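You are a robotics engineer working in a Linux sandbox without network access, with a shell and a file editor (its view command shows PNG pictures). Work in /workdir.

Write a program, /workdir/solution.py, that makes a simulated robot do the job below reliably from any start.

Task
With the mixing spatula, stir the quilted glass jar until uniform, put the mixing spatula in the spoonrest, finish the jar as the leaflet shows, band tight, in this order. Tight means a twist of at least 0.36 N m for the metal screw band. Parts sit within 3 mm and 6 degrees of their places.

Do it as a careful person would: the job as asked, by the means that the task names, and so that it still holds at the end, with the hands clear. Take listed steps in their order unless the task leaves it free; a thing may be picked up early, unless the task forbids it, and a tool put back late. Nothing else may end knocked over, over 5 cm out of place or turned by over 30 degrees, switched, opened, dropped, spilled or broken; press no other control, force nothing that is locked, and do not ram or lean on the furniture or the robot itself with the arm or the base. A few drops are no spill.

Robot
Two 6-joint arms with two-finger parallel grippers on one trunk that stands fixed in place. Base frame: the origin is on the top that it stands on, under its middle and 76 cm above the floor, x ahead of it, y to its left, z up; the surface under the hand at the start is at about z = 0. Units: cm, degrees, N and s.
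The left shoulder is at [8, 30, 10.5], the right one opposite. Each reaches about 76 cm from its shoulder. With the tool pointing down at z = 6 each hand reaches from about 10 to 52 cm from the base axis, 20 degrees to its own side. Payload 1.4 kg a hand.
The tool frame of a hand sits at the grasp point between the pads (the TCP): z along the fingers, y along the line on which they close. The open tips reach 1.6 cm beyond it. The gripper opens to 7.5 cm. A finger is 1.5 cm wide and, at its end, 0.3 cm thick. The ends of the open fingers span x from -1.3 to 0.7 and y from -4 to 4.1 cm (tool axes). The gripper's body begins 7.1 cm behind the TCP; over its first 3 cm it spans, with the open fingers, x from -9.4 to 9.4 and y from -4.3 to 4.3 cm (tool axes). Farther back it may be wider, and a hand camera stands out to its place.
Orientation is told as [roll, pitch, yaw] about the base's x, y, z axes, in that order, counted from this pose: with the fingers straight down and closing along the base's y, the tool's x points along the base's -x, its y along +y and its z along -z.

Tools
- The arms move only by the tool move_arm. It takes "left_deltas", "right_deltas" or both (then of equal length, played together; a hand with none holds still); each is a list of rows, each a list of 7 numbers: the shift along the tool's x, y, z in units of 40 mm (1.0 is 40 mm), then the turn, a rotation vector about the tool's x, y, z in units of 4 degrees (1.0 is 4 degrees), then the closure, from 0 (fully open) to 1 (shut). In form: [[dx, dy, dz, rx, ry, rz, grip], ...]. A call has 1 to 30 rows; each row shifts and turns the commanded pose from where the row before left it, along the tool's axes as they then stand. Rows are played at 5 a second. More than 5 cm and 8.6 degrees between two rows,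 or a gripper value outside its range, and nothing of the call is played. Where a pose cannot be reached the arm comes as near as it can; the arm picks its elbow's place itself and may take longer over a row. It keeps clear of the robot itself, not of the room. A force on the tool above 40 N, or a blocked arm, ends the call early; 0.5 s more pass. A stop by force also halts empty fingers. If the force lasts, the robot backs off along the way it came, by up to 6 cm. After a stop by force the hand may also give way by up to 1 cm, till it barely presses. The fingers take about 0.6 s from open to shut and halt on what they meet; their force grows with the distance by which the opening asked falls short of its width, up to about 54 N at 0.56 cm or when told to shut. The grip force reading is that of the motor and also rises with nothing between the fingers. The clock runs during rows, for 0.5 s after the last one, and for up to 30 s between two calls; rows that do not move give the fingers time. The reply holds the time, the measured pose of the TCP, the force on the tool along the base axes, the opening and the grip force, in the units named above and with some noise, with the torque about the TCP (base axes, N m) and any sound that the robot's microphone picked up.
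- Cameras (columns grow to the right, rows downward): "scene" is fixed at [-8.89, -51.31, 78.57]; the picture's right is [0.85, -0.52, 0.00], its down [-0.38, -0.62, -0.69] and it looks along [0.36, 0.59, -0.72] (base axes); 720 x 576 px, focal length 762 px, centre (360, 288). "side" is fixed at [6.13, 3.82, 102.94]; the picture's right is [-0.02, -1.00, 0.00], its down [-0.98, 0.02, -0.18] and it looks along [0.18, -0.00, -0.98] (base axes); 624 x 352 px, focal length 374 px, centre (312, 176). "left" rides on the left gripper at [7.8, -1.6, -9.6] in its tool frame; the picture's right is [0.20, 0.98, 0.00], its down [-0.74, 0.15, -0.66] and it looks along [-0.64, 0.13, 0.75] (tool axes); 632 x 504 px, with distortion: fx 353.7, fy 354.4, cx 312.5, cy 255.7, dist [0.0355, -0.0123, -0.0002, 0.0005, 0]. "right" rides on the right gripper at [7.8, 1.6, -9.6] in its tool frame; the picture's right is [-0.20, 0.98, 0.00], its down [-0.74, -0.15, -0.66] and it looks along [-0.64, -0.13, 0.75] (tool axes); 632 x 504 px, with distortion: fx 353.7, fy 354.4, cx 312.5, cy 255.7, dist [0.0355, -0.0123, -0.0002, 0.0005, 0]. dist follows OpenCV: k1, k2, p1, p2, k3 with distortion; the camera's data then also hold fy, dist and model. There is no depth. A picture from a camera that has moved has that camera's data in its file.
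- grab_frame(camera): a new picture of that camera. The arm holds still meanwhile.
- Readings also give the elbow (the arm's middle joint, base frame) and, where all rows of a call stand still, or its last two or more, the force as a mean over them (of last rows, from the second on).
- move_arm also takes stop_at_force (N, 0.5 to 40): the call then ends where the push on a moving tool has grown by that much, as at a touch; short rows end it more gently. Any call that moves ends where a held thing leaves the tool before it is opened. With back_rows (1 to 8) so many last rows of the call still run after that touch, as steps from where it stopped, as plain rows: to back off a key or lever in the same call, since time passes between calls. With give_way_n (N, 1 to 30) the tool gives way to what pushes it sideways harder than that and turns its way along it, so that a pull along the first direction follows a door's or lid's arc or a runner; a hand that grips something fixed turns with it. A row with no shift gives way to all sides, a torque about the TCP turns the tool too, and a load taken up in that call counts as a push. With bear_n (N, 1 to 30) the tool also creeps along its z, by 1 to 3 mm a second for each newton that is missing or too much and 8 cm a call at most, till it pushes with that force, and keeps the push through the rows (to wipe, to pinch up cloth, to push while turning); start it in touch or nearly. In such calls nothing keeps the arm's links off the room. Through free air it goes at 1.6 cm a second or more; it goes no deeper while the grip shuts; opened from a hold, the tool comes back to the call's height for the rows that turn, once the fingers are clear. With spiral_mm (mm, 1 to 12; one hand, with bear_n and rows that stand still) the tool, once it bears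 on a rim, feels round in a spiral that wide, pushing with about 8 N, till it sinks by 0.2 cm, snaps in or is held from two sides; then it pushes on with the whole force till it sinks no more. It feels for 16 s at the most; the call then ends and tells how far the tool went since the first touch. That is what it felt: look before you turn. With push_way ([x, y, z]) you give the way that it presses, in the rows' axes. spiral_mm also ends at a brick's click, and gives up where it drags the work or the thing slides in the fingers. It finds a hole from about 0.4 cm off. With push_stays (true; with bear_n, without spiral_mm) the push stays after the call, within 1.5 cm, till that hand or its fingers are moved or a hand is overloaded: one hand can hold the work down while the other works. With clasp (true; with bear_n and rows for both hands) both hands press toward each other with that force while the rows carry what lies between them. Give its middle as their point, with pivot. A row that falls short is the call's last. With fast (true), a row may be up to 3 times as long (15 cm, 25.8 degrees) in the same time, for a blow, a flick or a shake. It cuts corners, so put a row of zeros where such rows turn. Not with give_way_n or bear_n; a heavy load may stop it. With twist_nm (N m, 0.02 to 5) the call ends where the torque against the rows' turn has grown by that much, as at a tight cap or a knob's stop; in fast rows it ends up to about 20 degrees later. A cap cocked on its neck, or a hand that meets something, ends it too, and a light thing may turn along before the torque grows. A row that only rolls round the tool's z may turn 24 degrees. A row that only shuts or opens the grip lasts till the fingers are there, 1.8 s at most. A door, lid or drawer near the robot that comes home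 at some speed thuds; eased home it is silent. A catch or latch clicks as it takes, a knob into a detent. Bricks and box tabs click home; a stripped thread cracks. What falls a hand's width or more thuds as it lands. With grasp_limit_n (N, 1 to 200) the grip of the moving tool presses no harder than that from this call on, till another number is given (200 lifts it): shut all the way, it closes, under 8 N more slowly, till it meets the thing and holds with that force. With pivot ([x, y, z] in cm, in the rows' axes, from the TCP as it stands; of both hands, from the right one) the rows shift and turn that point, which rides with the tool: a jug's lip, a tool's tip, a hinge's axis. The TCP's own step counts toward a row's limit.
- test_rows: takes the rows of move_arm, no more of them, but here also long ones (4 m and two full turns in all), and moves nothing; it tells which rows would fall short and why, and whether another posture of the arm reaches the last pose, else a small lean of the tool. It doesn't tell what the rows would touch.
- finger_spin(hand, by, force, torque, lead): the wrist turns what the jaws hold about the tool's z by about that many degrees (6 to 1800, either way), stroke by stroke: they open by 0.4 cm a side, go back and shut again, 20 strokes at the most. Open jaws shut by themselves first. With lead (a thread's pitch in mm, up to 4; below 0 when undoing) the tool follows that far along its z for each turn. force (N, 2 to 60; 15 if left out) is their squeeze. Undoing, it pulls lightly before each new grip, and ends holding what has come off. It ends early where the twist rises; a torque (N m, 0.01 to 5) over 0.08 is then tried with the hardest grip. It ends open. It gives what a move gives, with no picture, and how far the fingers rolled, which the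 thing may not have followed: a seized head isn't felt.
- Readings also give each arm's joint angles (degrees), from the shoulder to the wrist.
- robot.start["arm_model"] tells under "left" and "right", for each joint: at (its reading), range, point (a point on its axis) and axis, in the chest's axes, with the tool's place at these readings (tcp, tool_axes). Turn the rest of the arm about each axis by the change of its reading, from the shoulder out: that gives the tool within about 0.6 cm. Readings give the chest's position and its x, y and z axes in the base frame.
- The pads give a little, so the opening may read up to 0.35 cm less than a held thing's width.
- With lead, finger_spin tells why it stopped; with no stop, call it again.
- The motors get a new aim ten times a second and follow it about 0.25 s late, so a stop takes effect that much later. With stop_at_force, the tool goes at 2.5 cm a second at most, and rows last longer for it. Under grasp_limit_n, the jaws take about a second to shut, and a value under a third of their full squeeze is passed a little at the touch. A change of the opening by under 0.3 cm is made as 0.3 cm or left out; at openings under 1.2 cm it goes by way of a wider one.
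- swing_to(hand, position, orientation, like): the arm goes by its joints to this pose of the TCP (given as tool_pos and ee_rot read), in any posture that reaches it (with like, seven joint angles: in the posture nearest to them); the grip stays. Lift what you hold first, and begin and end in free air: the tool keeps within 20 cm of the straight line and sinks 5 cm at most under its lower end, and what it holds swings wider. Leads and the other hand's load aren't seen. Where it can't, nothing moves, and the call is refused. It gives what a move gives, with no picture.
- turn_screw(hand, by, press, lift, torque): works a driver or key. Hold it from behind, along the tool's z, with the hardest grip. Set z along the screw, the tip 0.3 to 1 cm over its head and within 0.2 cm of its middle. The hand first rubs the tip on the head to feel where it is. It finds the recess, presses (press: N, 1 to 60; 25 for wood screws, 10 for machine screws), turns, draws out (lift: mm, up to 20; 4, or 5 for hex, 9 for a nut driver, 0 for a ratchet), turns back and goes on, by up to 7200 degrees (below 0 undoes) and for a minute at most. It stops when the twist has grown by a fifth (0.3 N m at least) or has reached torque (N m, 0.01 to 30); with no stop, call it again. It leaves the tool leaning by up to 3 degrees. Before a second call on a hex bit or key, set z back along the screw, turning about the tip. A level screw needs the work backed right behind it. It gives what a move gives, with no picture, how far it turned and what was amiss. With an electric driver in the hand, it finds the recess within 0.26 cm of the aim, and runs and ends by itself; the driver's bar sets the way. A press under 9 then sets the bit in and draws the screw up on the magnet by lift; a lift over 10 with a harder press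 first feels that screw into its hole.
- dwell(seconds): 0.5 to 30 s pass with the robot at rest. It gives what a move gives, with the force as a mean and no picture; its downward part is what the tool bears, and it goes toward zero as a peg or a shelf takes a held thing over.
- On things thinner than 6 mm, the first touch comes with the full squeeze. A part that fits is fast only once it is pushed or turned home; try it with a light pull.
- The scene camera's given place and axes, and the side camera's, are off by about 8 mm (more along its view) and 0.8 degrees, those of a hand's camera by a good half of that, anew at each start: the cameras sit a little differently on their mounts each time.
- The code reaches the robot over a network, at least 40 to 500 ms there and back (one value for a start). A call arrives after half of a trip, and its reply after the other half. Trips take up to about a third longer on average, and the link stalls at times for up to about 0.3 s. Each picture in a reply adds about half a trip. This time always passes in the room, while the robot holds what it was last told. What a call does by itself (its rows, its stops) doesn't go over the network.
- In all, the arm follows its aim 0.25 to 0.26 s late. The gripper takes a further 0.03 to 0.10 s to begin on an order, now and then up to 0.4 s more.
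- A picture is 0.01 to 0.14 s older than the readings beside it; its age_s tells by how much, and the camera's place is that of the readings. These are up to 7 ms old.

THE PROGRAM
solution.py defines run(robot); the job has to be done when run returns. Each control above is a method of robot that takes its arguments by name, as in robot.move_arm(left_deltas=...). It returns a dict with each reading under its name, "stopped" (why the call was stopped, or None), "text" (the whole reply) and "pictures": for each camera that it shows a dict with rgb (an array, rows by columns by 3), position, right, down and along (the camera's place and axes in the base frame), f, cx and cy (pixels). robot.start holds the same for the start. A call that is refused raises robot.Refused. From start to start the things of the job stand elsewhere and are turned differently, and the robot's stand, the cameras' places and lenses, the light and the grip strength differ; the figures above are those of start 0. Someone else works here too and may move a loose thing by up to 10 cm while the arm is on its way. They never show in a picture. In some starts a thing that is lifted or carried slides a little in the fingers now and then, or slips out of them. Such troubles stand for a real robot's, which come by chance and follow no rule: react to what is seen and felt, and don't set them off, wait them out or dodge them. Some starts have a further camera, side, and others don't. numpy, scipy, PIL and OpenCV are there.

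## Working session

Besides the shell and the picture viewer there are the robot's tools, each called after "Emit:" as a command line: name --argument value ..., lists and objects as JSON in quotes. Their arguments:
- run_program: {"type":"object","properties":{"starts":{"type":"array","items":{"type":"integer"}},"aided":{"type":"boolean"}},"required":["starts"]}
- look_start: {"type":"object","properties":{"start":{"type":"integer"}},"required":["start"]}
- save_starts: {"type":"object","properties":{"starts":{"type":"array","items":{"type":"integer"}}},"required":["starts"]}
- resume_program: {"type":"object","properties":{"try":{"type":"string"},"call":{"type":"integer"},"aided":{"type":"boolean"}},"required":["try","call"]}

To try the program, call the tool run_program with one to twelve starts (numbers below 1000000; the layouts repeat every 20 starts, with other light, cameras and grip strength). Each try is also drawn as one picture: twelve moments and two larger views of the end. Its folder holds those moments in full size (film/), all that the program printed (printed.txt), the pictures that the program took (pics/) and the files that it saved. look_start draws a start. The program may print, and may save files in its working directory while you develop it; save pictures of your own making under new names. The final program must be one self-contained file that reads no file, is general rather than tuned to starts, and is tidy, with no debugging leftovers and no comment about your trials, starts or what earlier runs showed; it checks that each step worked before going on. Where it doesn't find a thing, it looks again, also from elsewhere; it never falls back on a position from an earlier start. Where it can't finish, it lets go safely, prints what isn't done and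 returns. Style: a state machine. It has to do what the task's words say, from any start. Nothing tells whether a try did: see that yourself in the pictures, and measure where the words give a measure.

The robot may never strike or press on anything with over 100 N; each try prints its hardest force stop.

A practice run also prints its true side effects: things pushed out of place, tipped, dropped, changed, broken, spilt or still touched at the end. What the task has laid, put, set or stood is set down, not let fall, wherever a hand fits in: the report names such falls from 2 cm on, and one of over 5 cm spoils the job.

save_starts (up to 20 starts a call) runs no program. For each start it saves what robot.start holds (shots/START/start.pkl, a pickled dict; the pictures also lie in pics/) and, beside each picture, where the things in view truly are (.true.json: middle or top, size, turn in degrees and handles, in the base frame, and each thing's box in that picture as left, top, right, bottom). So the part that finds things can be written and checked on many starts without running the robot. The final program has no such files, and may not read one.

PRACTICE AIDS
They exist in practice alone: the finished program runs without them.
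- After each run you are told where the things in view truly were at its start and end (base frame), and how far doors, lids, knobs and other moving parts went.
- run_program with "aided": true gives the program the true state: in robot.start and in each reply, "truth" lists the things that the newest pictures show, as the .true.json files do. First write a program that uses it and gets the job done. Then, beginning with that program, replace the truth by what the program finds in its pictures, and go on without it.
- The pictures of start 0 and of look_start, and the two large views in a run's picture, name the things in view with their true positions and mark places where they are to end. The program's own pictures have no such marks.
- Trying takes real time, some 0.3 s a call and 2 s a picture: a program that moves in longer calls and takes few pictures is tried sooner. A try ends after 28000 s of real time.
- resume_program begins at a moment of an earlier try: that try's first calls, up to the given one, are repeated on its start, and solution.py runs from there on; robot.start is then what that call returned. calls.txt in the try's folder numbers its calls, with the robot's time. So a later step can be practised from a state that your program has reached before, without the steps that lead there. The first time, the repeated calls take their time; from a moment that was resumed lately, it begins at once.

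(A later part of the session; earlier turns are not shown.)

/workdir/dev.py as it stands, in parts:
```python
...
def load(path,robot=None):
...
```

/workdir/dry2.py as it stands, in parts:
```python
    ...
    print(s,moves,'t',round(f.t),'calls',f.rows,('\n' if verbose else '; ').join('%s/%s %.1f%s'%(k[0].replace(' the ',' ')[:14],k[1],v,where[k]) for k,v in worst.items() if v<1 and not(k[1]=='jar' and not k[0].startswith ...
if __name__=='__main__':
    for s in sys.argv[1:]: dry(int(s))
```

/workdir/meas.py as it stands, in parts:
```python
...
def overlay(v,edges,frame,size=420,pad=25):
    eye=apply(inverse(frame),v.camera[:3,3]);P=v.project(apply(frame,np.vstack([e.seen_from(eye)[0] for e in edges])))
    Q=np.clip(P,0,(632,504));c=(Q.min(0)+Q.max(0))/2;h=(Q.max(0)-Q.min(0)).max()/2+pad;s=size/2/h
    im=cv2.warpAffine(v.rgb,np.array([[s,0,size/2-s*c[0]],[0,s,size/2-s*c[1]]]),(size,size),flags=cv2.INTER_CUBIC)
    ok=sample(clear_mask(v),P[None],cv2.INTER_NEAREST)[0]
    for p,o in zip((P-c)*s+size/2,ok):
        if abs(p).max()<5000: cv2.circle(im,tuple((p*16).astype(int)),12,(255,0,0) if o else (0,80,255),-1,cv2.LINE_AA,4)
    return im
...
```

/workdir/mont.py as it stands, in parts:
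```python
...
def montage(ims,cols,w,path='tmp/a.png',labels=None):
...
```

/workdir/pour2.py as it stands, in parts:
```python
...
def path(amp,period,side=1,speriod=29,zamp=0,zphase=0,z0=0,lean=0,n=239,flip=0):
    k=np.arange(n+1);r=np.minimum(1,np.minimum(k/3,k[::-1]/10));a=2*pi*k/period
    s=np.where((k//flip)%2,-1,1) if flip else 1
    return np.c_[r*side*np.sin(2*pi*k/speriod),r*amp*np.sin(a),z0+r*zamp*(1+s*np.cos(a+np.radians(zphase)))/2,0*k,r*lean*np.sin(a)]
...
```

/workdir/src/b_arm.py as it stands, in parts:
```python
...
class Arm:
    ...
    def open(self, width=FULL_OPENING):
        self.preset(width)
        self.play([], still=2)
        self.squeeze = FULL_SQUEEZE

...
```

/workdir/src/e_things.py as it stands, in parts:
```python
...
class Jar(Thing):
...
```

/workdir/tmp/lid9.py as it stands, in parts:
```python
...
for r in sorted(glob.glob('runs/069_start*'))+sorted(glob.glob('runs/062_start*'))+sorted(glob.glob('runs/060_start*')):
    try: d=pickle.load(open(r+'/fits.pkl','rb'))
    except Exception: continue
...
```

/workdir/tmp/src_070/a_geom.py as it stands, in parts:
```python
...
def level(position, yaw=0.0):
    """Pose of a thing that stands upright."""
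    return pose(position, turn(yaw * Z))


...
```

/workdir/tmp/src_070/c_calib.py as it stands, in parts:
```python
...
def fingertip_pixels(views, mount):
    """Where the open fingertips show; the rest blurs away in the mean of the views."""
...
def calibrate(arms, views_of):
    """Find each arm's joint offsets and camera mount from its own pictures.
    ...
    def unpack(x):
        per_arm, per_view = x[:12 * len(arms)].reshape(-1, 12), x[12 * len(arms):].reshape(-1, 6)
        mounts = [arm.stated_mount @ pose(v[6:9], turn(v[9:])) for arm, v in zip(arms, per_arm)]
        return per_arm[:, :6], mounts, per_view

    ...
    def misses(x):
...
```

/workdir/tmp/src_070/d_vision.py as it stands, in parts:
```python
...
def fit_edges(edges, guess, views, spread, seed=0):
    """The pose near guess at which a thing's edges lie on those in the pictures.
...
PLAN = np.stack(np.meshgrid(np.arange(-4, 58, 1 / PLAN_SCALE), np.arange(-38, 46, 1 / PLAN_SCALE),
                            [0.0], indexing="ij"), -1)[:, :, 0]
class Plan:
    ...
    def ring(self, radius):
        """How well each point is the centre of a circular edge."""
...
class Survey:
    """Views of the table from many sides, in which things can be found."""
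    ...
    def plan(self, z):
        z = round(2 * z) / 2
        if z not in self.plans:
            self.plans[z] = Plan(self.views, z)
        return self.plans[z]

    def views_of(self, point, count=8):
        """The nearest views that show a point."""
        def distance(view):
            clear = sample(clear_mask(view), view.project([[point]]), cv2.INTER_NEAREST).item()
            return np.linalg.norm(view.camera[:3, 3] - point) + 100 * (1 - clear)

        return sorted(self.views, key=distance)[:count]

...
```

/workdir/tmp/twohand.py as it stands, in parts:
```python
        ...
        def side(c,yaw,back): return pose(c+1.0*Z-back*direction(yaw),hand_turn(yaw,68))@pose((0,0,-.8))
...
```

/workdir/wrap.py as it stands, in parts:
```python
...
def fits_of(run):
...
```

```bash
cd /workdir && for s in 9 0; do echo == $s; sed -n '/== stir/,/== lay the spat/p' runs/071_start$s/log.txt | grep -E "fit.*spatula" | cut -c1-170; done; echo; sed -n '/== stir/,$p' runs/071_start4/log.txt | head -40 | cut -c1-170; echo; sed -n '/== lay the lid/,$p' runs/071_start6/log.txt | head -40 | cut -c1-170
```

```text
== 9
   fit 29 spatula _held ['l102', 'l104'] [30.59  5.48 20.61] y16 t90 q0.85 d0.38 T [31.0, 5.1, 20.7] 90
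   fit 30 spatula _held ['l110'] [30.39  5.15 19.05] y-19 t90 q0.82 d0.28 T [30.8, 4.9, 19.4] 90
   fit 31 spatula _held ['l123'] [30.19  5.17 19.24] y-91 t88 q0.84 d0.15 T [30.7, 4.9, 19.6] 89
   fit 34 spatula _held ['l134', 'l136'] [30.45  5.37 20.94] y152 t92 q0.85 d0.44 T [30.7, 5.0, 21.0] 92
   fit 35 spatula _held ['l142'] [30.52  5.12 19.12] y-101 t89 q0.72 d0.25 T [30.8, 4.9, 19.3] 90
   fit 36 spatula _held ['l151'] [30.43  5.3  19.13] y-91 t89 q0.77 d0.20 T [30.8, 5.0, 19.5] 89
   fit 39 spatula _held ['l162', 'l164'] [30.58  5.19 21.55] y48 t90 q0.79 d0.41 T [30.8, 4.9, 21.6] 90
   fit 40 spatula _held ['l170'] [30.83  4.91 19.24] y-153 t90 q0.76 d0.24 T [31.1, 4.7, 19.5] 90
   fit 41 spatula _held ['l179'] [30.68  5.02 19.29] y-101 t89 q0.84 d0.19 T [31.1, 4.7, 19.7] 90
== 0
   fit 27 spatula _held ['l97', 'l99'] [31.08  5.59 20.41] y-6 t90 q0.75 d0.38 T [31.1, 5.2, 20.7] 90
   fit 28 spatula _held ['l105'] [31.14  5.03 19.13] y-75 t90 q0.70 d0.04 T [31.0, 4.7, 19.5] 90
   fit 29 spatula _held ['l118'] [30.91  5.08 19.13] y137 t91 q0.72 d0.08 T [30.9, 4.8, 19.6] 91
   fit 32 spatula _held ['l130', 'l132'] [31.22  5.2  20.52] y173 t91 q0.69 d0.40 T [31.0, 4.8, 20.8] 90
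   fit 33 spatula _held ['l138'] [30.78  5.23 19.09] y-134 t90 q0.69 d0.28 T [30.6, 4.9, 19.5] 89
   fit 34 spatula _held ['l147'] [30.55  5.25 19.09] y-165 t90 q0.71 d0.08 T [30.4, 4.9, 19.6] 89
   fit 37 spatula _held ['l159', 'l161'] [30.63  5.3  20.33] y-45 t89 q0.72 d0.39 T [30.6, 4.8, 20.6] 89
   fit 38 spatula _held ['l167'] [30.91  5.06 19.12] y-58 t90 q0.69 d0.21 T [30.9, 4.7, 19.5] 90
   fit 39 spatula _held ['l176'] [30.65  5.29 19.16] y177 t91 q0.72 d0.21 T [30.7, 4.9, 19.8] 90

== stir call 72 t 135.8 02:15:00
   LIE jar
   fit 23 jar  ['l76', 'l78'] [ 39.17 -33.25  -0.26] y0 t0 q0.25 d0.80 T [31.1, 5.1, 5.1] 
!! stir 78 the jar is no longer where it was
== take the spatula call 83 t 162.4 02:15:29
== stir call 83 t 162.4 02:15:29
   find jar [24.74 10.11  0.19] 0 T [31.1, 5.1, 5.1] -90.0
   fit 25 jar  ['l103', 'l105'] [24.62  9.75  0.19] y0 t0 q0.35 d0.50 T [31.1, 5.1, 5.1] 
!! stir 105 the jar is no longer where it was
== take the spatula call 110 t 222.9 02:16:36
== stir call 110 t 222.9 02:16:36
   find jar [24.63 10.12  0.2 ] 0 T [31.1, 5.1, 5.1] -90.0
   fit 27 jar  ['l130', 'l132'] [24.64  9.77  0.22] y0 t0 q0.35 d0.51 T [31.1, 5.1, 5.1] 
!! stir 132 the jar is no longer where it was
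== take the spatula call 137 t 281.7 02:17:42
== stir call 137 t 281.7 02:17:42
   find jar [24.61 10.12 -0.05] 0 T [31.1, 5.1, 5.1] -90.0
   fit 29 jar  ['l157', 'l159'] [24.55  9.77  0.18] y0 t0 q0.35 d0.48 T [31.1, 5.1, 5.1] 
!! stir 159 the jar is no longer where it was
== take the spatula call 164 t 340.6 02:18:53
== stir call 164 t 340.6 02:18:53
   find jar [24.65 10.1   0.23] 0 T [31.1, 5.1, 5.1] -90.0
   fit 31 jar  ['l184', 'l186'] [24.65  8.26  0.18] y0 t0 q0.37 d1.87 T [31.1, 5.1, 5.1] 
!! stir 186 the jar is no longer where it was
== take the spatula call 191 t 399.6 02:20:03
== stir call 191 t 399.6 02:20:03
   find jar [24.64 10.14  0.17] 0 T [31.1, 5.1, 5.1] -90.0
   fit 33 jar  ['l211', 'l213'] [24.75  9.73  0.2 ] y0 t0 q0.34 d0.55 T [31.1, 5.1, 5.1] 
!! stir 213 the jar is no longer where it was
   land 223 [0.04 0.12 0.28]
   shut 225 1.17 [-0.4 -0.   2.1]
   fit 34 spatula  ['r228'] [ 26.64 -17.62  -0.05] y-19 t0 q0.60 d0.25 T [27.2, -16.5, 0.3] 
end call 229 t 485.3 02:21:41 support [np.int64(618), np.int64(1618)]

== lay the lid on call 159 t 343.3 02:20:57
   LIE jar
   fit 40 lid _held ['l162'] [30.    8.11 12.8 ] y-9 t2 q0.70 d0.10 T [29.9, 7.1, 13.2] 2
   fit 41 jar  ['l162'] [25.75  2.82 -0.58] y0 t0 q0.21 d0.72 T [31.1, 5.1, 5.1] 
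!! lay the lid on 162 the jar is no longer where it was
== take the lid call 167 t 359.1 02:21:22
== lay the lid on call 167 t 359.1 02:21:22
   find jar [ 44.81 -24.64  -0.32] 0 T [31.1, 5.1, 5.1] -90.0
!! lay the lid on 184 the left hand cannot reach [ 48.8 -18.9  13.7]
== take the lid call 189 t 405.4 02:22:36
== lay the lid on call 189 t 405.4 02:22:36
!! lay the lid on 190 the left hand cannot reach [ 48.8 -18.9  13.7]
== take the lid call 195 t 414.8 02:22:49
== lay the lid on call 195 t 414.8 02:22:49
!! lay the lid on 196 the left hand cannot reach [ 48.8 -18.9  13.7]
== take the lid call 201 t 423.4 02:23:02
== lay the lid on call 201 t 423.4 02:23:02
!! lay the lid on 202 the left hand cannot reach [ 48.8 -18.9  13.7]
== take the lid call 207 t 432.2 02:23:14
== lay the lid on call 207 t 432.2 02:23:14
!! lay the lid on 208 the left hand cannot reach [ 48.8 -18.9  13.7]
   land 217 [ 0.22 -0.13  0.77]
   shut 219 6.69 [-0.2  0.4  1.4]
   fit 43 lid  ['l222'] [23.35 16.18  1.88] y0 t0 q0.76 d0.16 T [23.8, 15.4, 2.1] 
end call 224 t 466.3 02:23:56 support [np.int64(3015), np.int64(2888)]
```

```bash
cd /workdir && sed -n 1,119p src/d_vision.py; cat ed.py; cat > tmp/refind.py <<'P'
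import sys; sys.path.insert(0,'/workdir')
from wrap import *
for run,lo,hi in (('071_start4',83,100),('071_start6',167,184)):
    fits,V=fits_of(run)
    ns=[n for n in sorted(V) if lo<n<hi];vs=[V[n] for n in ns]
    print(run,[(v.side[0],n) for v,n in zip(vs,ns)])
    S=Survey(vs);plan=S.plan(10.1);L=plan.ring(3.15)/.35*(PLAN[...,0]<51)
    pk=(L==ndimage.maximum_filter(L,15))&(L>0.1)
    for l,p in sorted(zip(L[pk],map(tuple,PLAN[pk])),reverse=True)[:6]:
        g=level(np.array(p),0);F,q=fit_edges(Jar.edges,g,S.views_of(g[:3,3]+10.1*Z),(.35,.35,.25,0,0,0))
        print('  ',round(l,2),np.round(p,1),F[:3,3].round(1),round(q,2))
P
python tmp/refind.py
```

```text
# ---------------------------------------------------------------- measuring by edges

def clear_mask(view):
    """The part of a hand camera's picture that its own hand leaves free."""
    mask = np.zeros(view.grey.shape, np.uint8)
    mask[2:420, 2:-2] = 1
    for side in (-1, 1):
        corners = (FINGER + Y * view.opening / 2) * (1, side, 1)
        hull = cv2.convexHull(view.project(apply(view.tool, corners)).round().astype(np.int32))
        cv2.fillPoly(mask, [hull], 0)
        cv2.polylines(mask, [hull], True, 0, 7)
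    return mask


def sample(image, pixels, method=cv2.INTER_LINEAR):
    return cv2.remap(image, pixels.astype(np.float32), None, method)


class Circle:
    """A level circular edge, or the outline of a ring that is rounded with radius tube.

    arc limits it to a range of angles from the viewer's side.
    """

    def __init__(self, radius, z, y=0.0, arc=(0, 180), tube=0.0):
        self.radius, self.centre, self.arc, self.tube = radius, np.array([0, y, z]), arc, tube

    def seen_from(self, eye):
        angles = np.linspace(-180, 180, int(14 + 18 * self.radius), endpoint=False)
        angles = angles[(np.abs(angles) >= self.arc[0]) & (np.abs(angles) <= self.arc[1])]
        angles = np.radians(angles + heading(eye - self.centre))
        outward = np.c_[np.cos(angles), np.sin(angles), 0 * angles]
        points, tangents = self.centre + self.radius * outward, np.cross(Z, outward)
        return points + self.tube * unit(np.cross(tangents, eye - points)), tangents


class Flanks:
    """The two sides of an upright cylinder or cone, from one (radius, z) to another."""

    def __init__(self, low, high, y=0.0):
        self.low, self.high, self.foot = np.array(low), np.array(high), Y * y

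    def seen_from(self, eye):
        eye = eye - self.foot
        slope = (self.high - self.low)[0] / (self.high - self.low)[1]
        radii, heights = np.linspace(self.low, self.high, int(3 + 4 * (self.high - self.low)[1])).T
        cosine = (radii + slope * (eye[2] - heights)) / np.hypot(*eye[:2])
        angles = np.arccos(np.clip(cosine, -1, 1))
        angles = np.r_[angles, -angles] + np.radians(heading(eye))
        outward = np.c_[np.cos(angles), np.sin(angles), 0 * angles]
        points = self.foot + outward * np.tile(radii, 2)[:, None] + np.outer(np.tile(heights, 2), Z)
        return points, unit(Z + slope * outward)


class Outline:
    """A chain of straight edges."""

    def __init__(self, corners):
        points, tangents = [], []
        for a, b in zip(np.array(corners, float), np.array(corners[1:], float)):
            count = int(3 * np.linalg.norm(b - a)) + 2
            points += list(np.linspace(a, b, 2 * count + 1)[1::2])
            tangents += [unit(b - a)] * count
        self.points, self.tangents = np.array(points), np.array(tangents)

    def seen_from(self, eye):
        return self.points, self.tangents


def edge_strips(edges, frame, view, offsets):
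    """Edge strength across each visible edge point, and how a change of pose moves the point."""
    eye = apply(inverse(frame), view.camera[:3, 3])
    points, tangents = (np.vstack(part) for part in zip(*(edge.seen_from(eye) for edge in edges)))
    pixels = view.project(apply(frame, points))
    along = unit(view.project(apply(frame, points + 0.01 * tangents)) - pixels)
    across = along[:, ::-1] * (1, -1)
    motions = [np.broadcast_to(axis, points.shape) for axis in (X, Y, Z)]
    motions += [np.radians(np.cross(axis, points)) for axis in (X, Y, Z)]
    slopes = np.array([((view.project(apply(frame, points + 0.01 * motion)) - pixels) * across).sum(1)
                       for motion in motions]).T / 0.01
    grid = pixels[:, None] + across[:, None] * offsets[:, None]
    image = cv2.GaussianBlur(np.log(view.rgb + np.float32(25)), (0, 0), 0.7)
    colours = np.mean([sample(image, grid + k * along[:, None]) for k in (-1.5, 0, 1.5)], 0)
    change = ndimage.gaussian_filter1d(colours, 1, axis=1, order=1) / (offsets[1] - offsets[0])
    lightness = change.mean(2, keepdims=True)
    strength = np.sqrt(lightness[..., 0] ** 2 + 4 * ((change - lightness) ** 2).sum(2))
    clear = sample(clear_mask(view), grid, cv2.INTER_NEAREST)
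    visible = clear[:, len(offsets) // 2] > 0
    return (strength * clear)[visible], slopes[visible]


def fit_edges(edges, guess, views, spread, seed=0):
    """The pose near guess at which a thing's edges lie on those in the pictures.

    spread is the doubt about its shifts and turns in its own axes. Also gives
    the share of its visible edge that was found.
    """
    spread, offsets = np.array(spread, float), np.arange(-40, 40.1, 0.5)
    random = np.random.default_rng(seed)
    frame, moved, share = guess, np.zeros(6), 0.0
    for width in (1.0, 0.2, 0.0):
        strips = [edge_strips(edges, frame, view, offsets) for view in views]
        strength, slopes = (np.vstack(part) for part in zip(*strips))
        if len(slopes) < 12:
            return guess, 0.0
        slopes = slopes * spread
        before, here, after = strength[:, :-2], strength[:, 1:-1], strength[:, 2:]
        peaks = (here > before) * (here >= after) * here ** 2 / (here ** 2 + 0.025 ** 2)
        places = offsets[1:-1] + 0.25 * (after - before) / np.maximum(2 * here - before - after, 1e-9)
        places = np.where(peaks > 0, places, 1e3)
        step = best_alignment(peaks, slopes, moved, width, random) if width else np.zeros(6)
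        rows = np.arange(len(slopes))
        for tolerance in (2, 1.5, 1, 1, 0.8, 0.8):
            votes = peaks * np.exp(-0.5 * ((places - (slopes @ step)[:, None]) / tolerance) ** 2)
            nearest, weight = places[rows, votes.argmax(1)], votes.max(1)
            step = np.linalg.solve(slopes.T * weight @ slopes + 2 * np.eye(6),
                                   slopes.T @ (weight * nearest) - 2 * moved)
        frame = frame @ pose((step * spread)[:3], turn((step * spread)[3:]))
        moved, share = moved + step, weight.mean()
import glob
def ed(old,new):
    hit=[f for f in glob.glob('/workdir/src/*.py') if old in open(f).read()]
    assert len(hit)==1 and open(hit[0]).read().count(old)==1,(hit,old[:70])
    s=open(hit[0]).read();open(hit[0],'w').write(s.replace(old,new))
def redef(name,new):
    """replace a top-level def/class or a method by name"""
    import re
    for f in glob.glob('/workdir/src/*.py'):
        L=open(f).read().split('\n')
        for i,l in enumerate(L):
            m=re.match(r'( *)(def|class) %s\b'%name,l)
            if m:
                j=i+1
                while j<len(L) and (not L[j].strip() or len(L[j])-len(L[j].lstrip())>len(m[1])): j+=1
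                if new:
                    while not L[j-1].strip(): j-=1
                open(f,'w').write('\n'.join(L[:i]+(new.strip('\n').split('\n') if new else [])+L[j:]));return
    raise KeyError(name)
071_start4 [('l', 87), ('l', 89), ('l', 91), ('l', 93), ('l', 95), ('l', 97), ('l', 99)]
   0.87 [24.8 10.2  0. ] [24.7 10.1  0.2] 0.23
   0.84 [35.6 -4.   0. ] [35.3 -4.  -0.3] 0.32
   0.6 [ 31. -20.   0.] [ 30.8 -19.3  -0.1] 0.19
   0.58 [11.4 12.8  0. ] [11.7 12.7 -0.3] 0.14
   0.53 [34.8 -0.8  0. ] [34.4 -1.6 -0.2] 0.34
   0.53 [30.8 17.2  0. ] [31.1 17.4  0. ] 0.19
071_start6 [('r', 171), ('r', 173), ('r', 175), ('r', 177), ('r', 179), ('r', 181), ('r', 183)]
   1.05 [ 44.6 -24.8   0. ] [ 44.8 -24.6  -0.3] 0.25
   1.03 [31.2  5.8  0. ] [31.1  6.1 -0.7] 0.55
   0.81 [49.2 -7.   0. ] [48.9 -7.5  0.1] 0.16
   0.67 [ 3.6 -2.2  0. ] [ 3.5 -2.   0.2] 0.2
   0.59 [37.  7.  0.] [36.9  7.  -0.2] 0.27
   0.59 [ 45.4 -20.2   0. ] [ 45.5 -19.4  -0.1] 0.12
```

```bash
cd /workdir && head -16 runs/071_start4/log.txt | cut -c1-150; cat > tmp/refind.py <<'P'
import sys; sys.path.insert(0,'/workdir')
from wrap import *
fits,V=fits_of('071_start4')
ns=[n for n in sorted(V) if 83<n<100];vs=[V[n] for n in ns]
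F=next(f['F'] for f in fits if f['name']=='jar');print(F[:3,3])
S=Survey(vs);plan=S.plan(10.1);L=plan.ring(3.15)/.35
print(fit_edges(Jar.edges,F,S.views_of(F[:3,3]+10.1*Z),(.35,.35,.25,0,0,0))[1])
ims=[overlay(v,Jar.edges,F,300) for v in vs]+[np.dstack([np.uint8(np.clip(L*200,0,255))]*3)]
montage(ims,4,300)
P
python tmp/refind.py
```

```text
== survey the table call 0 t 0 02:09:43
   find jar [ 42.59 -27.7   -0.15] 0 T [31.1, 5.1, 5.1] -90.0
   find lid None T [21.3, 15.0, 2.1] -87.0
   find band None T [28.5, 24.9, 0.8] -60.0
   find label None T [43.4, 30.4, 3.9] -90.0
   find collar None T [42.2, 12.1, 1.7] -90.0
   find scoop [32.19 44.29  0.88] 0 T [46.6, 24.0, 4.5] -90.0
   find vial [47.45 16.08  1.08] 0 T [46.6, 18.5, 3.6] -90.0
   find spatula [ 26.26 -17.45   0.11] -20 T [27.0, -16.6, 0.3] -18.0
   find spoonrest [41.66 -9.71 -0.43] 86 T [42.0, -7.5, 0.4] -90.0
   find board [45.05 15.33  0.08] -3 T [43.0, 19.5, 2.0] -90.0
== take the spatula call 62 t 92.0 02:14:33
   fit 21 spatula  ['r66'] [ 26.33 -17.6   -0.06] y-20 t0 q0.70 d0.24 T [27.0, -16.6, 0.3] 
   fit 22 spatula  ['r68'] [ 26.41 -17.72  -0.03] y-20 t0 q0.59 d0.14 T [27.0, -16.6, 0.3] 
   land 70 [-0.    0.11  0.3 ]
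   shut 71 1.12 [-0.2 -0.9  0.9]
[ 42.59 -27.7   -0.15]
0.2552098810960572
```

View /workdir/tmp/a.png

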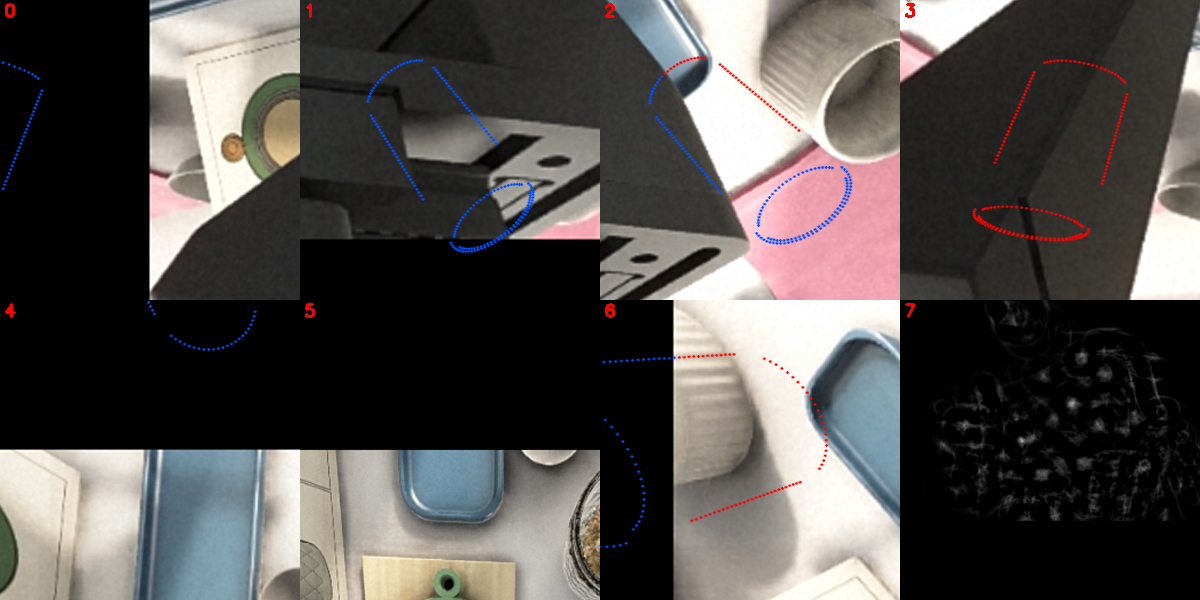

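```bash
cd /workdir; cat src/c_calib.py; grep -h "end call" runs/0{5,6,7}*_start*/log.txt | grep -o "support.*" | sed 's/np.int64//g;s/support//' | tr -d '()[] ' | tr '\n' ' '
```

```text
# ---------------------------------------------------------------- calibration

def fingertip_pixels(views, mount):
    """Where the open fingertips show; the rest blurs away in the mean of the views."""
    mean = np.mean([view.grey / np.percentile(view.grey, 75) for view in views], 0)
    local = apply(inverse(mount), FINGERTIPS)
    found = []
    for guess in local[:, :2] / local[:, 2:] * views[0].focal + views[0].centre:
        left, top = (guess - (75, 65)).astype(int)
        patch = cv2.resize(mean[top:top + 170, left:left + 150], None, fx=4, fy=4,
                           interpolation=cv2.INTER_CUBIC)
        dark = patch < 0.55 * np.percentile(patch, 5) + 0.45 * np.percentile(patch, 70)
        dark = cv2.morphologyEx(dark.astype(np.uint8), cv2.MORPH_OPEN, np.ones((5, 5), np.uint8))
        _, labels, stats, _ = cv2.connectedComponentsWithStats(dark)
        rows, columns = np.nonzero(labels == 1 + stats[1:, cv2.CC_STAT_AREA].argmax())
        end = rows < rows.min() + 12
        found.append((np.array([columns[end].mean(), rows[end].mean()]) - 1.5) / 4 + (left, top))
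    return np.array(found)


def matched_rays(views):
    """Features seen in two views: both views' numbers and both rays."""
    sift = cv2.SIFT_create(1800, contrastThreshold=0.015, enable_precise_upscale=True)
    features = []
    for view in views:
        keys, codes = sift.detectAndCompute(view.grey, None)
        if len(keys) < 10:
            features.append(None)
            continue
        features.append((view.local_rays([key.pt for key in keys]),
                         np.sqrt(codes / codes.sum(1, keepdims=True)),
                         np.array([key.size for key in keys])))
    matches = []
    for a, b in itertools.combinations(range(len(views)), 2):
        if features[a] is None or features[b] is None:
            continue
        (rays_a, codes_a, sizes_a), (rays_b, codes_b, sizes_b) = features[a], features[b]
        likeness = codes_a @ codes_b.T
        i, j = np.arange(len(codes_a)), likeness.argmax(1)
        best, mutual = likeness[i, j], likeness.argmax(0)[j] == i
        likeness[i, j] = -1
        keep = mutual & (1 - best < 0.6 * (1 - likeness.max(1)))
        keep &= np.linalg.norm(rays_a - rays_b[j], axis=1) > 0.02
        blur = np.maximum(1, (sizes_a + sizes_b[j]) / 8)
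        matches.append(np.c_[np.full(len(i), a), np.full(len(i), b), rays_a, rays_b[j], blur][keep])
    matches = np.vstack(matches)
    return (matches[:, 0].astype(int), matches[:, 1].astype(int),
            matches[:, 2:5], matches[:, 5:8], matches[:, 8])


def calibrate(arms, views_of):
    """Find each arm's joint offsets and camera mount from its own pictures.

    They are right when the rays to a feature meet from all views, and the
    fingertips show where the camera should see them.
    """
    views = [view for arm in arms for view in views_of[arm]]
    owners = [k for k, arm in enumerate(arms) for _ in views_of[arm]]
    first, second, rays_a, rays_b, blur = matched_rays(views)
    tips = [views_of[arm][0].local_rays(fingertip_pixels(views_of[arm], arm.stated_mount))
            for arm in arms]
    focal = views[0].focal[0]
    spread = np.r_[np.tile([3, 1, 1, 3, 3, 3, 0.6, 0.6, 0.6, 0.6, 0.6, 0.6], len(arms)),
                   np.tile([0.03, 0.03, 0.03, 0.07, 0.07, 0.07], len(views))]

    def unpack(x):
        per_arm, per_view = x[:12 * len(arms)].reshape(-1, 12), x[12 * len(arms):].reshape(-1, 6)
        mounts = [arm.stated_mount @ pose(v[6:9], turn(v[9:])) for arm, v in zip(arms, per_arm)]
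        return per_arm[:, :6], mounts, per_view

    def cameras(x):
        offsets, mounts, jitters = unpack(x)
        return np.array([arms[k].chain.forward(view.joints + offsets[k]) @ mounts[k]
                         @ pose(jitter[:3], turn(jitter[3:]))
                         for k, view, jitter in zip(owners, views, jitters)])

    def misses(x):
        frames = cameras(x)
        a = np.einsum("nij,nj->ni", frames[first, :3, :3], rays_a)
        b = np.einsum("nij,nj->ni", frames[second, :3, :3], rays_b)
        base = unit(frames[second, :3, 3] - frames[first, :3, 3])
        across_a, across_b = np.cross(base, a), np.cross(base, b)
        scale = np.sqrt((across_a ** 2).sum(1) + (across_b ** 2).sum(1))
        tip_misses = [unit(apply(inverse(mount), FINGERTIPS)) - seen
                      for mount, seen in zip(unpack(x)[1], tips)]
        return focal * np.r_[(across_a * b).sum(1) / scale / blur, np.ravel(tip_misses)]

    x = np.zeros(len(spread))
    for tolerance in (30, 15, 8, 4, 2, 1, 0.7, 0.5):
        miss = misses(x)
        jacobian = np.array([(misses(x + 0.01 * step) - miss) / 0.01 for step in np.diag(spread)]).T
        step = np.zeros(len(x))
        for _ in range(6):
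            weight = 1 / (1 + ((miss + jacobian @ step) / tolerance) ** 2) ** 2 / 0.3 ** 2
            weight[len(first):] = 1 / (0.5 ** 2 + (miss + jacobian @ step)[len(first):] ** 2 / 9)
            step = -np.linalg.solve(jacobian.T * weight @ jacobian + np.eye(len(x)),
                                    jacobian.T @ (weight * miss) + x / spread)
        x += step * spread
    agreeing = np.abs(misses(x)[:len(first)]) < 0.7
    offsets, mounts, _ = unpack(x)
    for k, arm in enumerate(arms):
        own = (np.array(owners)[first] == k) & (np.array(owners)[second] == k)
        arm.offsets, arm.mount, arm.support = offsets[k], mounts[k], (agreeing & own).sum()
    for k, view, camera in zip(owners, views, cameras(x)):
        view.camera, view.tool = camera, camera @ inverse(mounts[k])


3385,1926 2960,1299 2658,1735 3385,1926 3440,1934 3079,1320 2612,1842 2608,1840 2054,1448 3080,1842 3536,1263 2133,1566 2810,1663 3282,3738 3011,1903 3580,1156 2407,1574 3017,2895 3249,2538 2016,2273 1505,2689 2680,1834 2361,2236 3761,3212 2352,2733 2246,1742 2495,2104 2459,1939 2448,2292 3809,3203 2404,2634 2467,2178 2448,1460 1655,1707 2876,2816 2778,2111 3096,1272 2664,2723 2574,1809 2457,2357 3797,3120 2533,2611 2533,2191 2351,1580 1679,1632 2846,2765 2673,2123 3138,1170 2519,2859 2483,1925 3046,2402 4020,1679 2777,1702 2751,2391 3345,1717 2185,2018 4065,1491 2824,1808 1715,3455 2383,1816 2510,2863 4069,1454 2374,2344 3091,2334 4002,1586 2861,1939 3220,2273 1956,2314 2017,2882 3216,1987 2477,2598 2265,2370 1745,2549 3624,2804 3855,1530 3099,2131 3780,2906 2346,1326 3573,2589 1921,1800 2881,3087 3656,1817 2125,1602 2902,1664 3163,3789 2939,1326 2372,2166 3725,3076 2929,1917 3544,1173 2362,1697 3047,2648 3218,2424 1960,2271 2084,1475 2728,1663 3344,3823 3067,1311 2399,2274 3650,3118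 3034,1943 3543,1175 2376,1779 2948,2805 3368,2559 1865,2354 2123,1503 2839,1752 3392,3691 2971,1394 2414,2194 2543,2757 3001,1935 3516,1233 2378,1676 2980,2865 3372,2398 2997,2234 2219,1491 2797,1545 3278,3727 2922,1278 2246,2391 2576,2660 3052,2004 3435,1266 2349,1748 3091,2814 3394,2404 2924,2175 2062,1427 2794,1651 3294,3756 2960,1202 2401,2271 2560,2821 3084,1826 3485,1195 2454,1682 2991,2891 3283,2484 3137,2215 2131,1589 2569,1874 3598,3181 3086,1926 2500,2757 3467,1250 2283,1747 2480,1974 3844,2879 2870,2358 1598,1954 1968,2213 3489,2018 2145,1550 2871,1726 3261,3748 3001,1369 2361,2219 3077,1964 3467,1296 618,1618 3015,2888 3260,2384 1917,2431 
```

```bash
cd /workdir && sed -n 1,215p src/b_arm.py
```

```text
# ---------------------------------------------------------------- the robot

JOINTS = [0, 1, 3, 4, 5, 6]          # the readings also list a joint that cannot move
FULL_OPENING, FULL_SQUEEZE = 7.5, 54
FRICTION = np.array([0.28, 0.62, 0.42, 0.42, 0.48, 0.45])   # how far a joint trails its aim
FLEX = np.array([0, 0.04, 0.04, 0.45, 0.6, 0.6])            # sag per N m of weight
PLAY = np.array([0.13, 0.025, 0.01, 0.01, 0.03, 0.035])     # slack behind each motor
STIFFNESS = np.array([80, 80, 80, 10, 10, 10])              # N m per radian
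SWIVEL, SHOULDER, WRIST = np.array([[1, 0, 0, 0, 0, 0], [0, 1, 0, 0, 0, 0], [0, 0, 0, 1, 1, 1]])
LINK_MASSES = np.array([0, 1.4, 1.0, 0.46, 0.35, 0.6])
HAND_CENTRE = (-3.4, 0, -10)
TIP = 1.55 * Z                       # the point between the fingers' ends
FINGERTIPS = np.array([[0.4, -4.0, 1.64], [0.4, 4.0, 1.64]])
FINGER = np.array([[0.7, 0, 1.6], [-0.6, 0, 1.5], [-4.5, 0, -4.1], [-9, 0, -6.5], [1.2, 0, -5.7],
                   [0.7, 0.35, 1.6], [0.9, 0.9, -1.0], [1.4, 2.8, -5.7], [1.4, 2.8, -7.2]])
PALM = np.array(list(itertools.product((-10.3, -6, -2, 1.5), (-4.3, 0, 4.3), (-7, -8.7))))
CAMERA_BODY = np.array(list(itertools.product((-1.4, 1.4), (-1.4, 1.4), (-2.6, 0.2))))
HEADROOM = 12.0                      # hands travel above this height
MAST_ROOM = 7.0                      # and this far from the robot's own mast
PARKED = np.array([0, -20, 105, 70, 90, 0.0])
SIDEWAYS = np.array([0, 0, 130, -20, 90, 90.0])             # one finger above the other


class Chain:
    """Kinematics of one arm."""

    def __init__(self, start, side):
        model = start["arm_model"][side]
        chest = pose(start["chest position"], np.array(start["chest axes"]).T)
        self.home = np.array(model["at"])[JOINTS]
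        self.low, self.high = np.array(model["range"])[JOINTS].T
        self.points = apply(chest, np.array(model["point"])[JOINTS])
        self.axes = unit(np.array(model["axis"])[JOINTS] @ chest[:3, :3].T)
        axes = Rotation.from_matrix(chest[:3, :3] @ np.array(model["tool_axes"]).T).as_matrix()
        self.tool = pose(apply(chest, model["tcp"]), axes)

    def frames(self, joints):
        """Tool pose, and a point on and the direction of each joint's axis."""
        rotation, shift = np.eye(3), np.zeros(3)
        points, axes = [], []
        for point, axis, angle in zip(self.points, self.axes, joints - self.home):
            points.append(rotation @ point + shift)
            axes.append(rotation @ axis)
            rotation = rotation @ turn(axis * angle)
            shift = points[-1] - rotation @ point
        return pose(shift, rotation) @ self.tool, np.array(points), np.array(axes)

    def forward(self, joints):
        return self.frames(joints)[0]

    def solve(self, goal, seed):
        """Joint angles near seed for a tool pose, whatever their limits, or None."""
        joints = np.array(seed, float)
        for _ in range(60):
            tool, points, axes = self.frames(joints)
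            twist = cv2.Rodrigues(goal[:3, :3] @ tool[:3, :3].T)[0].ravel()
            error = np.r_[goal[:3, 3] - tool[:3, 3], 15 * twist]
            if np.linalg.norm(error) < 1e-3:
                return joints
            jacobian = np.vstack([np.cross(axes, tool[:3, 3] - points).T, 15 * axes.T])
            step = np.degrees(np.linalg.solve(jacobian.T @ jacobian + 0.1 * np.eye(6),
                                              jacobian.T @ error))
            joints += step * min(1, 20 / np.abs(step).max())
        return None

    def margin(self, joints):
        """Distance to the nearest joint limit."""
        if joints is None:
            return -np.inf
        return np.minimum(joints - self.low, self.high - joints).min()

    def sag(self, joints):
        """How far the links' weight bends each joint beyond its reading."""
        tool, points, axes = self.frames(joints)
        centres = np.vstack([(points[:4] + points[1:5]) / 2, points[5], apply(tool, HAND_CENTRE)])
        weights = np.outer(LINK_MASSES, -0.0981 * Z)
        torques = [np.cross(centres[j:] - points[j], weights[j:]).sum(0) @ axes[j]
                   for j in range(6)]
        return FLEX * torques


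class View:
    """A picture with the pose of its camera."""

    def __init__(self, picture, camera):
        self.rgb = np.ascontiguousarray(picture["rgb"], np.uint8)
        self.grey = cv2.cvtColor(self.rgb, cv2.COLOR_RGB2GRAY)
        self.focal = np.array([picture["f"], picture.get("fy", picture["f"])], float)
        self.centre = np.array([picture["cx"], picture["cy"]], float)
        self.distortion = np.array(picture.get("dist", np.zeros(5)), float)
        self.camera = camera
        self.joints = self.tool = self.opening = None

    def project(self, points):
        local = apply(inverse(self.camera), points)
        xy = np.clip(local[..., :2] / np.maximum(local[..., 2:], 0.01), -30, 30)
        r2 = np.minimum((xy * xy).sum(-1, keepdims=True), 2)
        k1, k2 = self.distortion[:2]
        return xy * (1 + k1 * r2 + k2 * r2 * r2) * self.focal + self.centre

    def local_rays(self, pixels):
        """Unit directions of pixels in the camera's own axes."""
        raw = (np.asarray(pixels, float).reshape(-1, 1, 2) - self.centre) / self.focal
        xy = cv2.undistortPoints(raw, np.eye(3), self.distortion).reshape(-1, 2)
        return unit(np.c_[xy, np.ones(len(xy))])


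def stated_camera(picture):
    axes = np.array([picture["right"], picture["down"], picture["along"]], float).T
    return pose(picture["position"], Rotation.from_matrix(axes).as_matrix())


def tips_at(position, rotation):
    """The tool pose with the fingers' ends at a position."""
    return pose(position, rotation) @ pose(-TIP)


class Arm:
    """One arm, steered in true (calibrated) poses, with its joints' friction fed forward."""

    def __init__(self, rig, side):
        start = rig.robot.start
        self.rig, self.side = rig, side
        self.chain = Chain(start, side)
        self.base = self.chain.points[0]
        self.stated_mount = inverse(self.chain.tool) @ stated_camera(start["pictures"][side])
        self.mount, self.offsets, self.support = self.stated_mount, np.zeros(6), 0
        self.joints = self.goal = self.chain.home      # read and wanted joint angles
        self.lead = np.zeros(6)                        # the motors' aim is goal + lead
        self.slack = np.zeros(6)
        self.aim = None                                # the commanded pose, where known
        self.push, self.push_point = 0.0, TIP          # a downward push, and where it acts
        self.closure, self.squeeze = 0.0, FULL_SQUEEZE
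        self.held, self.hold = None, np.eye(4)         # what it grips, and its pose in the hand
        self.askew = False                             # whether that needs a new grip
        self.note(start)

    def note(self, reply):
        """Take in the readings of a reply."""
        def reading(name):
            return np.array(reply[f"{self.side}_{name}"], float)

        rotation = Rotation.from_euler("xyz", reading("ee_rot"), degrees=True).as_matrix() @ DOWN
        coarse = reading("joint angles")[JOINTS]
        fine = self.chain.solve(pose(reading("tool_pos"), rotation), coarse)
        joints = coarse if fine is None else fine
        self.slack = np.clip(self.slack + joints - self.joints, -PLAY, PLAY)
        self.joints = joints
        self.force = reading("mean force" if f"{self.side}_mean force" in reply else "wrist_force")
        self.torque = reading("wrist_torque")
        self.opening = float(reading("grip_width"))

    def true_pose(self, joints):
        return self.chain.forward(joints + self.chain.sag(joints) + self.offsets)

    @property
    def pose(self):
        return self.true_pose(self.joints - self.slack)

    @property
    def target(self):
        return self.true_pose(self.goal)

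    def joints_for(self, tool, seed=None):
        """Readings at which the hand truly has this pose, or None."""
        if seed is None:
            swivel = heading(tool[:3, 3] - self.base) * self.chain.axes[0, 2]
            seed = np.array([swivel, 15, 90, 55, 90, 0])
        joints = self.chain.solve(tool, seed + self.offsets)
        if joints is None:
            return None
        joints[5] = wrap(joints[5])
        return joints - self.offsets - self.chain.sag(joints)

    def posture(self, tool, seed=None):
        """Readings for a pose; where the wrist cannot bend so far, the hand leans a little."""
        axis = np.cross(direction(self.bearing_of(tool)), Z)
        for lean in np.arange(0, 15, 0.5):
            joints = self.joints_for(tips_at(apply(tool, TIP), turn(lean * axis) @ tool[:3, :3]), seed)
            if joints is not None and joints[3] < self.chain.high[3] - 1:
                break
        require(self.chain.margin(joints) >= 0,
                f"the {self.side} hand cannot reach {tool[:3, 3].round(1)}")
        return joints

    def bearing_of(self, frame):
        return heading(frame[:3, 3] - self.base)

    def margin(self, *tools):
        """Least room to a joint limit over a run of poses."""
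        least, joints = np.inf, None
        for tool in tools:
            joints = self.joints_for(tool, joints)
            least = min(least, self.chain.margin(joints))
        return least

    def may_go(self, *tools):
        """Whether the robot lets the hand through these poses; it keeps it off its own body."""
        if self.aim is None:
            self.play([], still=1)
        aims = [self.aim] + [self.chain.forward(self.joints_for(tool)) for tool in tools]
        steps = [inverse(a) @ b for a, b in zip(aims, aims[1:])]
        rows = [np.r_[step[:3, 3] / 4, turn_vector(step) / 4, self.closure].tolist() for step in steps]
        reply = self.rig.robot.test_rows(**{f"{self.side}_deltas": rows})
        return "robot's body" not in reply["text"]

    def anchor(self):
        """Give the motors an aim that is known again: where the arm stands."""
        joints = np.clip(self.joints, self.chain.low + 1, self.chain.high - 1)
        tool = self.chain.forward(joints)
        angles = Rotation.from_matrix(tool[:3, :3] @ DOWN).as_euler("xyz", degrees=True)
        try:
            self.rig.call("swing_to", hand=self.side, position=tool[:3, 3].tolist(),
                          orientation=angles.tolist(), like=np.insert(joints, 2, 0).tolist())
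            self.aim = tool
```

```bash
cd /workdir && cat > tmp/cal1.py <<'P'
import sys; sys.path.insert(0,'/workdir')
from wrap import *
import inspect
def getcal(run):
    fits,V=fits_of(run)
    arms=pickle.load(open(f'/workdir/runs/{run}/c0.pkl','rb'))['bench'].arms
    ns=sorted(V)[:28]
    return arms,{a:[V[n] for n in ns if V[n].side==a.side] for a in arms}
if __name__=='__main__':
    run=sys.argv[1]
    arms,vo=getcal(run)
    src=open('/workdir/src/c_calib.py').read().replace("        x += step * spread\n","        x += step * spread\n        m=np.abs(misses(x));print(tolerance,x[:24].round(1).tolist(),(m[:len(first)]<tolerance).mean().round(2),m[len(first):].max().round(1))\n")
    exec(src,core.__dict__)
    t=time.time();core.calibrate(arms,vo);print([a.support for a in arms],time.time()-t)
    for a in arms: print(core.fingertip_pixels(vo[a],a.stated_mount).round(1).tolist())
    montage([v.rgb for v in vo[arms[0]]],5,300)
P
python tmp/cal1.py 071_start4; ls -d runs/*_start4; python - <<'P'
import sys; sys.path.insert(0,'/workdir')
from wrap import *
for r in sorted(glob.glob('runs/*_start4')):
    fs=[f for f in glob.glob(r+'/c[0-9]*.pkl') if not f.endswith('c0.pkl')]
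    if fs:
        try:
            b=pickle.load(open(fs[0],'rb'))['bench'];print(r,[(a.support,a.offsets.round(1)) for a in b.arms])
        except Exception as e: print(r,e)
P
```

```text
30 [4.2, -4.1, 9.5, -7.1, 0.3, 83.0, 17.4, 0.5, 3.0, 0.1, -52.9, 59.0, -0.8, -7.9, 8.3, -1.4, 0.3, 4.3, -0.8, 1.1, 5.9, 2.5, 2.4, -2.2] 0.51 201.5
15 [4.3, -1.0, 3.3, -4.0, -0.2, 13.3, -0.2, -13.6, -8.6, -2.8, -2.8, 6.5, 0.3, -3.0, 3.6, -1.7, 2.6, 2.6, -0.5, 0.3, 5.3, 2.3, 2.2, 2.0] 0.4 203.9
8 [6.2, 8.3, -7.7, -3.5, -1.1, 10.7, -1.2, -11.3, -7.1, -4.7, -1.5, 4.7, -3.8, 0.4, -2.7, 1.7, 3.2, 3.8, -0.9, -0.4, 4.1, 2.0, 2.8, 1.7] 0.42 173.4
4 [7.6, 17.5, -18.0, 0.4, -1.5, 6.8, -2.0, -9.7, -6.6, -3.7, 0.6, 2.2, -8.5, -0.5, 0.3, 0.9, 2.0, 4.0, -0.9, -0.3, 2.6, 1.0, 2.3, 1.0] 0.37 157.3
2 [7.9, 19.2, -19.8, 2.1, -1.7, 5.9, -1.9, -8.2, -6.0, -3.6, 0.8, 1.3, -7.9, -0.8, 2.9, -0.4, 1.5, 2.7, -0.3, -0.5, 1.1, -0.0, 0.4, 2.4] 0.29 137.7
1 [7.8, 17.3, -15.2, 0.4, -1.4, 7.3, -2.1, -7.2, -6.2, -4.2, 0.6, 1.5, -6.5, -0.5, 3.3, -0.5, 1.0, 3.1, -0.2, -0.6, 0.5, -0.4, 0.2, 1.3] 0.21 117.0
0.7 [7.3, 13.2, -10.0, -0.3, -1.4, 8.0, -2.6, -6.1, -5.7, -4.7, 0.9, 1.9, -3.9, -0.6, 2.1, 1.2, 0.6, 3.5, -0.1, -0.4, 0.4, -0.4, 0.1, 0.7] 0.17 96.8
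0.5 [7.0, 10.8, -6.7, -1.4, -1.0, 8.0, -2.8, -5.4, -5.5, -4.7, 1.0, 1.9, -2.8, -0.6, 1.3, 2.1, 0.4, 4.0, -0.1, -0.2, 0.3, -0.3, 0.2, 0.1] 0.15 84.7
[np.int64(624), np.int64(1617)] 13.180460214614868
[[203.0, 198.3], [396.8, 233.5]]
[[210.9, 233.8], [420.1, 197.8]]
runs/055_start4
runs/064_start4
runs/065_start4
runs/066_start4
runs/067_start4
runs/068_start4
runs/069_start4
runs/071_start4
runs/055_start4 [(np.int64(2407), array([ 0.7, -0.2,  0.4,  0.5, -0.9,  0.1])), (np.int64(1574), array([-1.3, -0.5,  0.8,  2.9,  0.3,  3.7]))]
runs/064_start4 [(np.int64(2362), array([ 0.6, -0.4,  0.5,  0.6, -0.9,  0.2])), (np.int64(1697), array([-1.1, -0.5,  1. ,  2.7,  0.4,  3.8]))]
runs/065_start4 [(np.int64(2376), array([ 0.6, -0.1,  0.3,  0.6, -0.9,  0.2])), (np.int64(1779), array([-1.2, -0.2,  0.6,  3. ,  0.3,  3.7]))]
runs/066_start4 [(np.int64(2378), array([ 0.6, -0.1,  0.3,  0.6, -0.9,  0.4])), (np.int64(1676), array([-1.1, -0.2,  0.7,  2.8,  0.3,  3.8]))]
runs/067_start4 [(np.int64(2349), array([ 0.6,  0. ,  0.3,  0.5, -0.9,  0.1])), (np.int64(1748), array([-1.2, -0.3,  0.9,  2.7,  0.3,  3.8]))]
runs/068_start4 [(np.int64(2454), array([ 0.7, -0.2,  0.5,  0.5, -0.9,  0.2])), (np.int64(1682), array([-1.1, -0.2,  0.8,  2.8,  0.3,  3.8]))]
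runs/069_start4 [(np.int64(2283), array([ 0.6, -0.1,  0.2,  0.7, -0.9, -0. ])), (np.int64(1747), array([-1.1, -0.3,  0.8,  2.8,  0.3,  3.8]))]
runs/071_start4 [(np.int64(618), array([ 7. , 11.1, -7.1, -1.1, -1. ,  8. ])), (np.int64(1618), array([-2.9, -0.6,  1.4,  2. ,  0.4,  4. ]))]
```

```bash
cd /workdir && nproc && cat > tmp/cal2.py <<'P'
import os; os.environ['OMP_NUM_THREADS']='1';os.environ['OPENBLAS_NUM_THREADS']='1'
import sys; sys.path.insert(0,'/workdir');sys.path.insert(0,'/workdir/tmp')
from cal1 import *
cv2.setNumThreads(1)
base=open('/workdir/src/c_calib.py').read().replace("        x += step * spread\n","        x += step * spread\n        TR.append(np.abs(x/spread)[:24].max())\n").replace("    offsets, mounts, _ = unpack(x)\n","    offsets, mounts, _ = unpack(x);TR.append(agreeing.mean());TR.append(x[:24])\n")
def one(run):
    arms,vo=getcal(run);out=[run];memo={};xs=[]
    for src in (base,base.replace('** 2 / 0.3 ** 2','** 2 / (0.6 * tolerance) ** 2')):
        core.TR=[];exec(src,core.__dict__);mr=core.matched_rays
        core.matched_rays=lambda v:memo['m'] if 'm' in memo else memo.setdefault('m',mr(v))
        core.calibrate(arms,vo);T=core.TR;xs.append(T[-1])
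        out.append('peak %.1f end %.1f agree %.2f %s |'%(max(T[:8]),T[7],T[8],[int(a.support) for a in arms]))
    return ' '.join(out)+' diff %.2f'%np.abs(xs[0]-xs[1]).max()
if __name__=='__main__':
    import multiprocessing as mp
    runs=[os.path.basename(r) for p in sys.argv[1:] for r in sorted(glob.glob('/workdir/runs/'+p)) if os.path.exists(r+'/fits.pkl') and os.path.exists(r+'/c0.pkl')]
    with mp.Pool(os.cpu_count()) as p:
        for l in p.imap(one,runs): print(l,flush=True)
P
timeout 560 python tmp/cal2.py '071_start*'
```

```text
2
071_start0 peak 11.7 end 2.3 agree 0.48 [3489, 2018] | peak 2.6 end 2.3 agree 0.48 [3504, 2019] | diff 0.17
071_start1 peak 21.2 end 1.1 agree 0.37 [2145, 1550] | peak 1.5 end 1.2 agree 0.37 [2133, 1549] | diff 0.62
071_start10 peak 35.2 end 1.6 agree 0.41 [2871, 1726] | peak 1.6 end 1.6 agree 0.41 [2867, 1730] | diff 0.45
071_start11 peak 13.1 end 1.1 agree 0.51 [3261, 3748] | peak 1.2 end 1.1 agree 0.51 [3266, 3747] | diff 0.27
071_start13 peak 14.3 end 0.9 agree 0.39 [3001, 1369] | peak 1.4 end 1.0 agree 0.40 [3042, 1370] | diff 0.75
071_start15 peak 18.7 end 1.4 agree 0.42 [2361, 2219] | peak 1.5 end 1.4 agree 0.42 [2388, 2222] | diff 0.80
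071_start2 peak 12.2 end 1.1 agree 0.43 [3077, 1964] | peak 1.1 end 1.1 agree 0.43 [3075, 1966] | diff 0.17
071_start3 peak 27.5 end 1.2 agree 0.42 [3467, 1296] | peak 2.0 end 1.2 agree 0.42 [3467, 1294] | diff 0.11
071_start4 peak 98.3 end 11.1 agree 0.17 [618, 1618] | peak 1.4 end 1.3 agree 0.38 [2296, 1636] | diff 11.18
071_start6 peak 20.5 end 1.3 agree 0.47 [3015, 2888] | peak 1.3 end 1.3 agree 0.47 [3042, 2879] | diff 0.71
071_start7 peak 23.6 end 1.4 agree 0.47 [3260, 2384] | peak 1.5 end 1.4 agree 0.47 [3261, 2387] | diff 0.20
071_start9 peak 13.7 end 1.9 agree 0.43 [1917, 2431] | peak 2.1 end 2.1 agree 0.43 [1922, 2436] | diff 0.27
```

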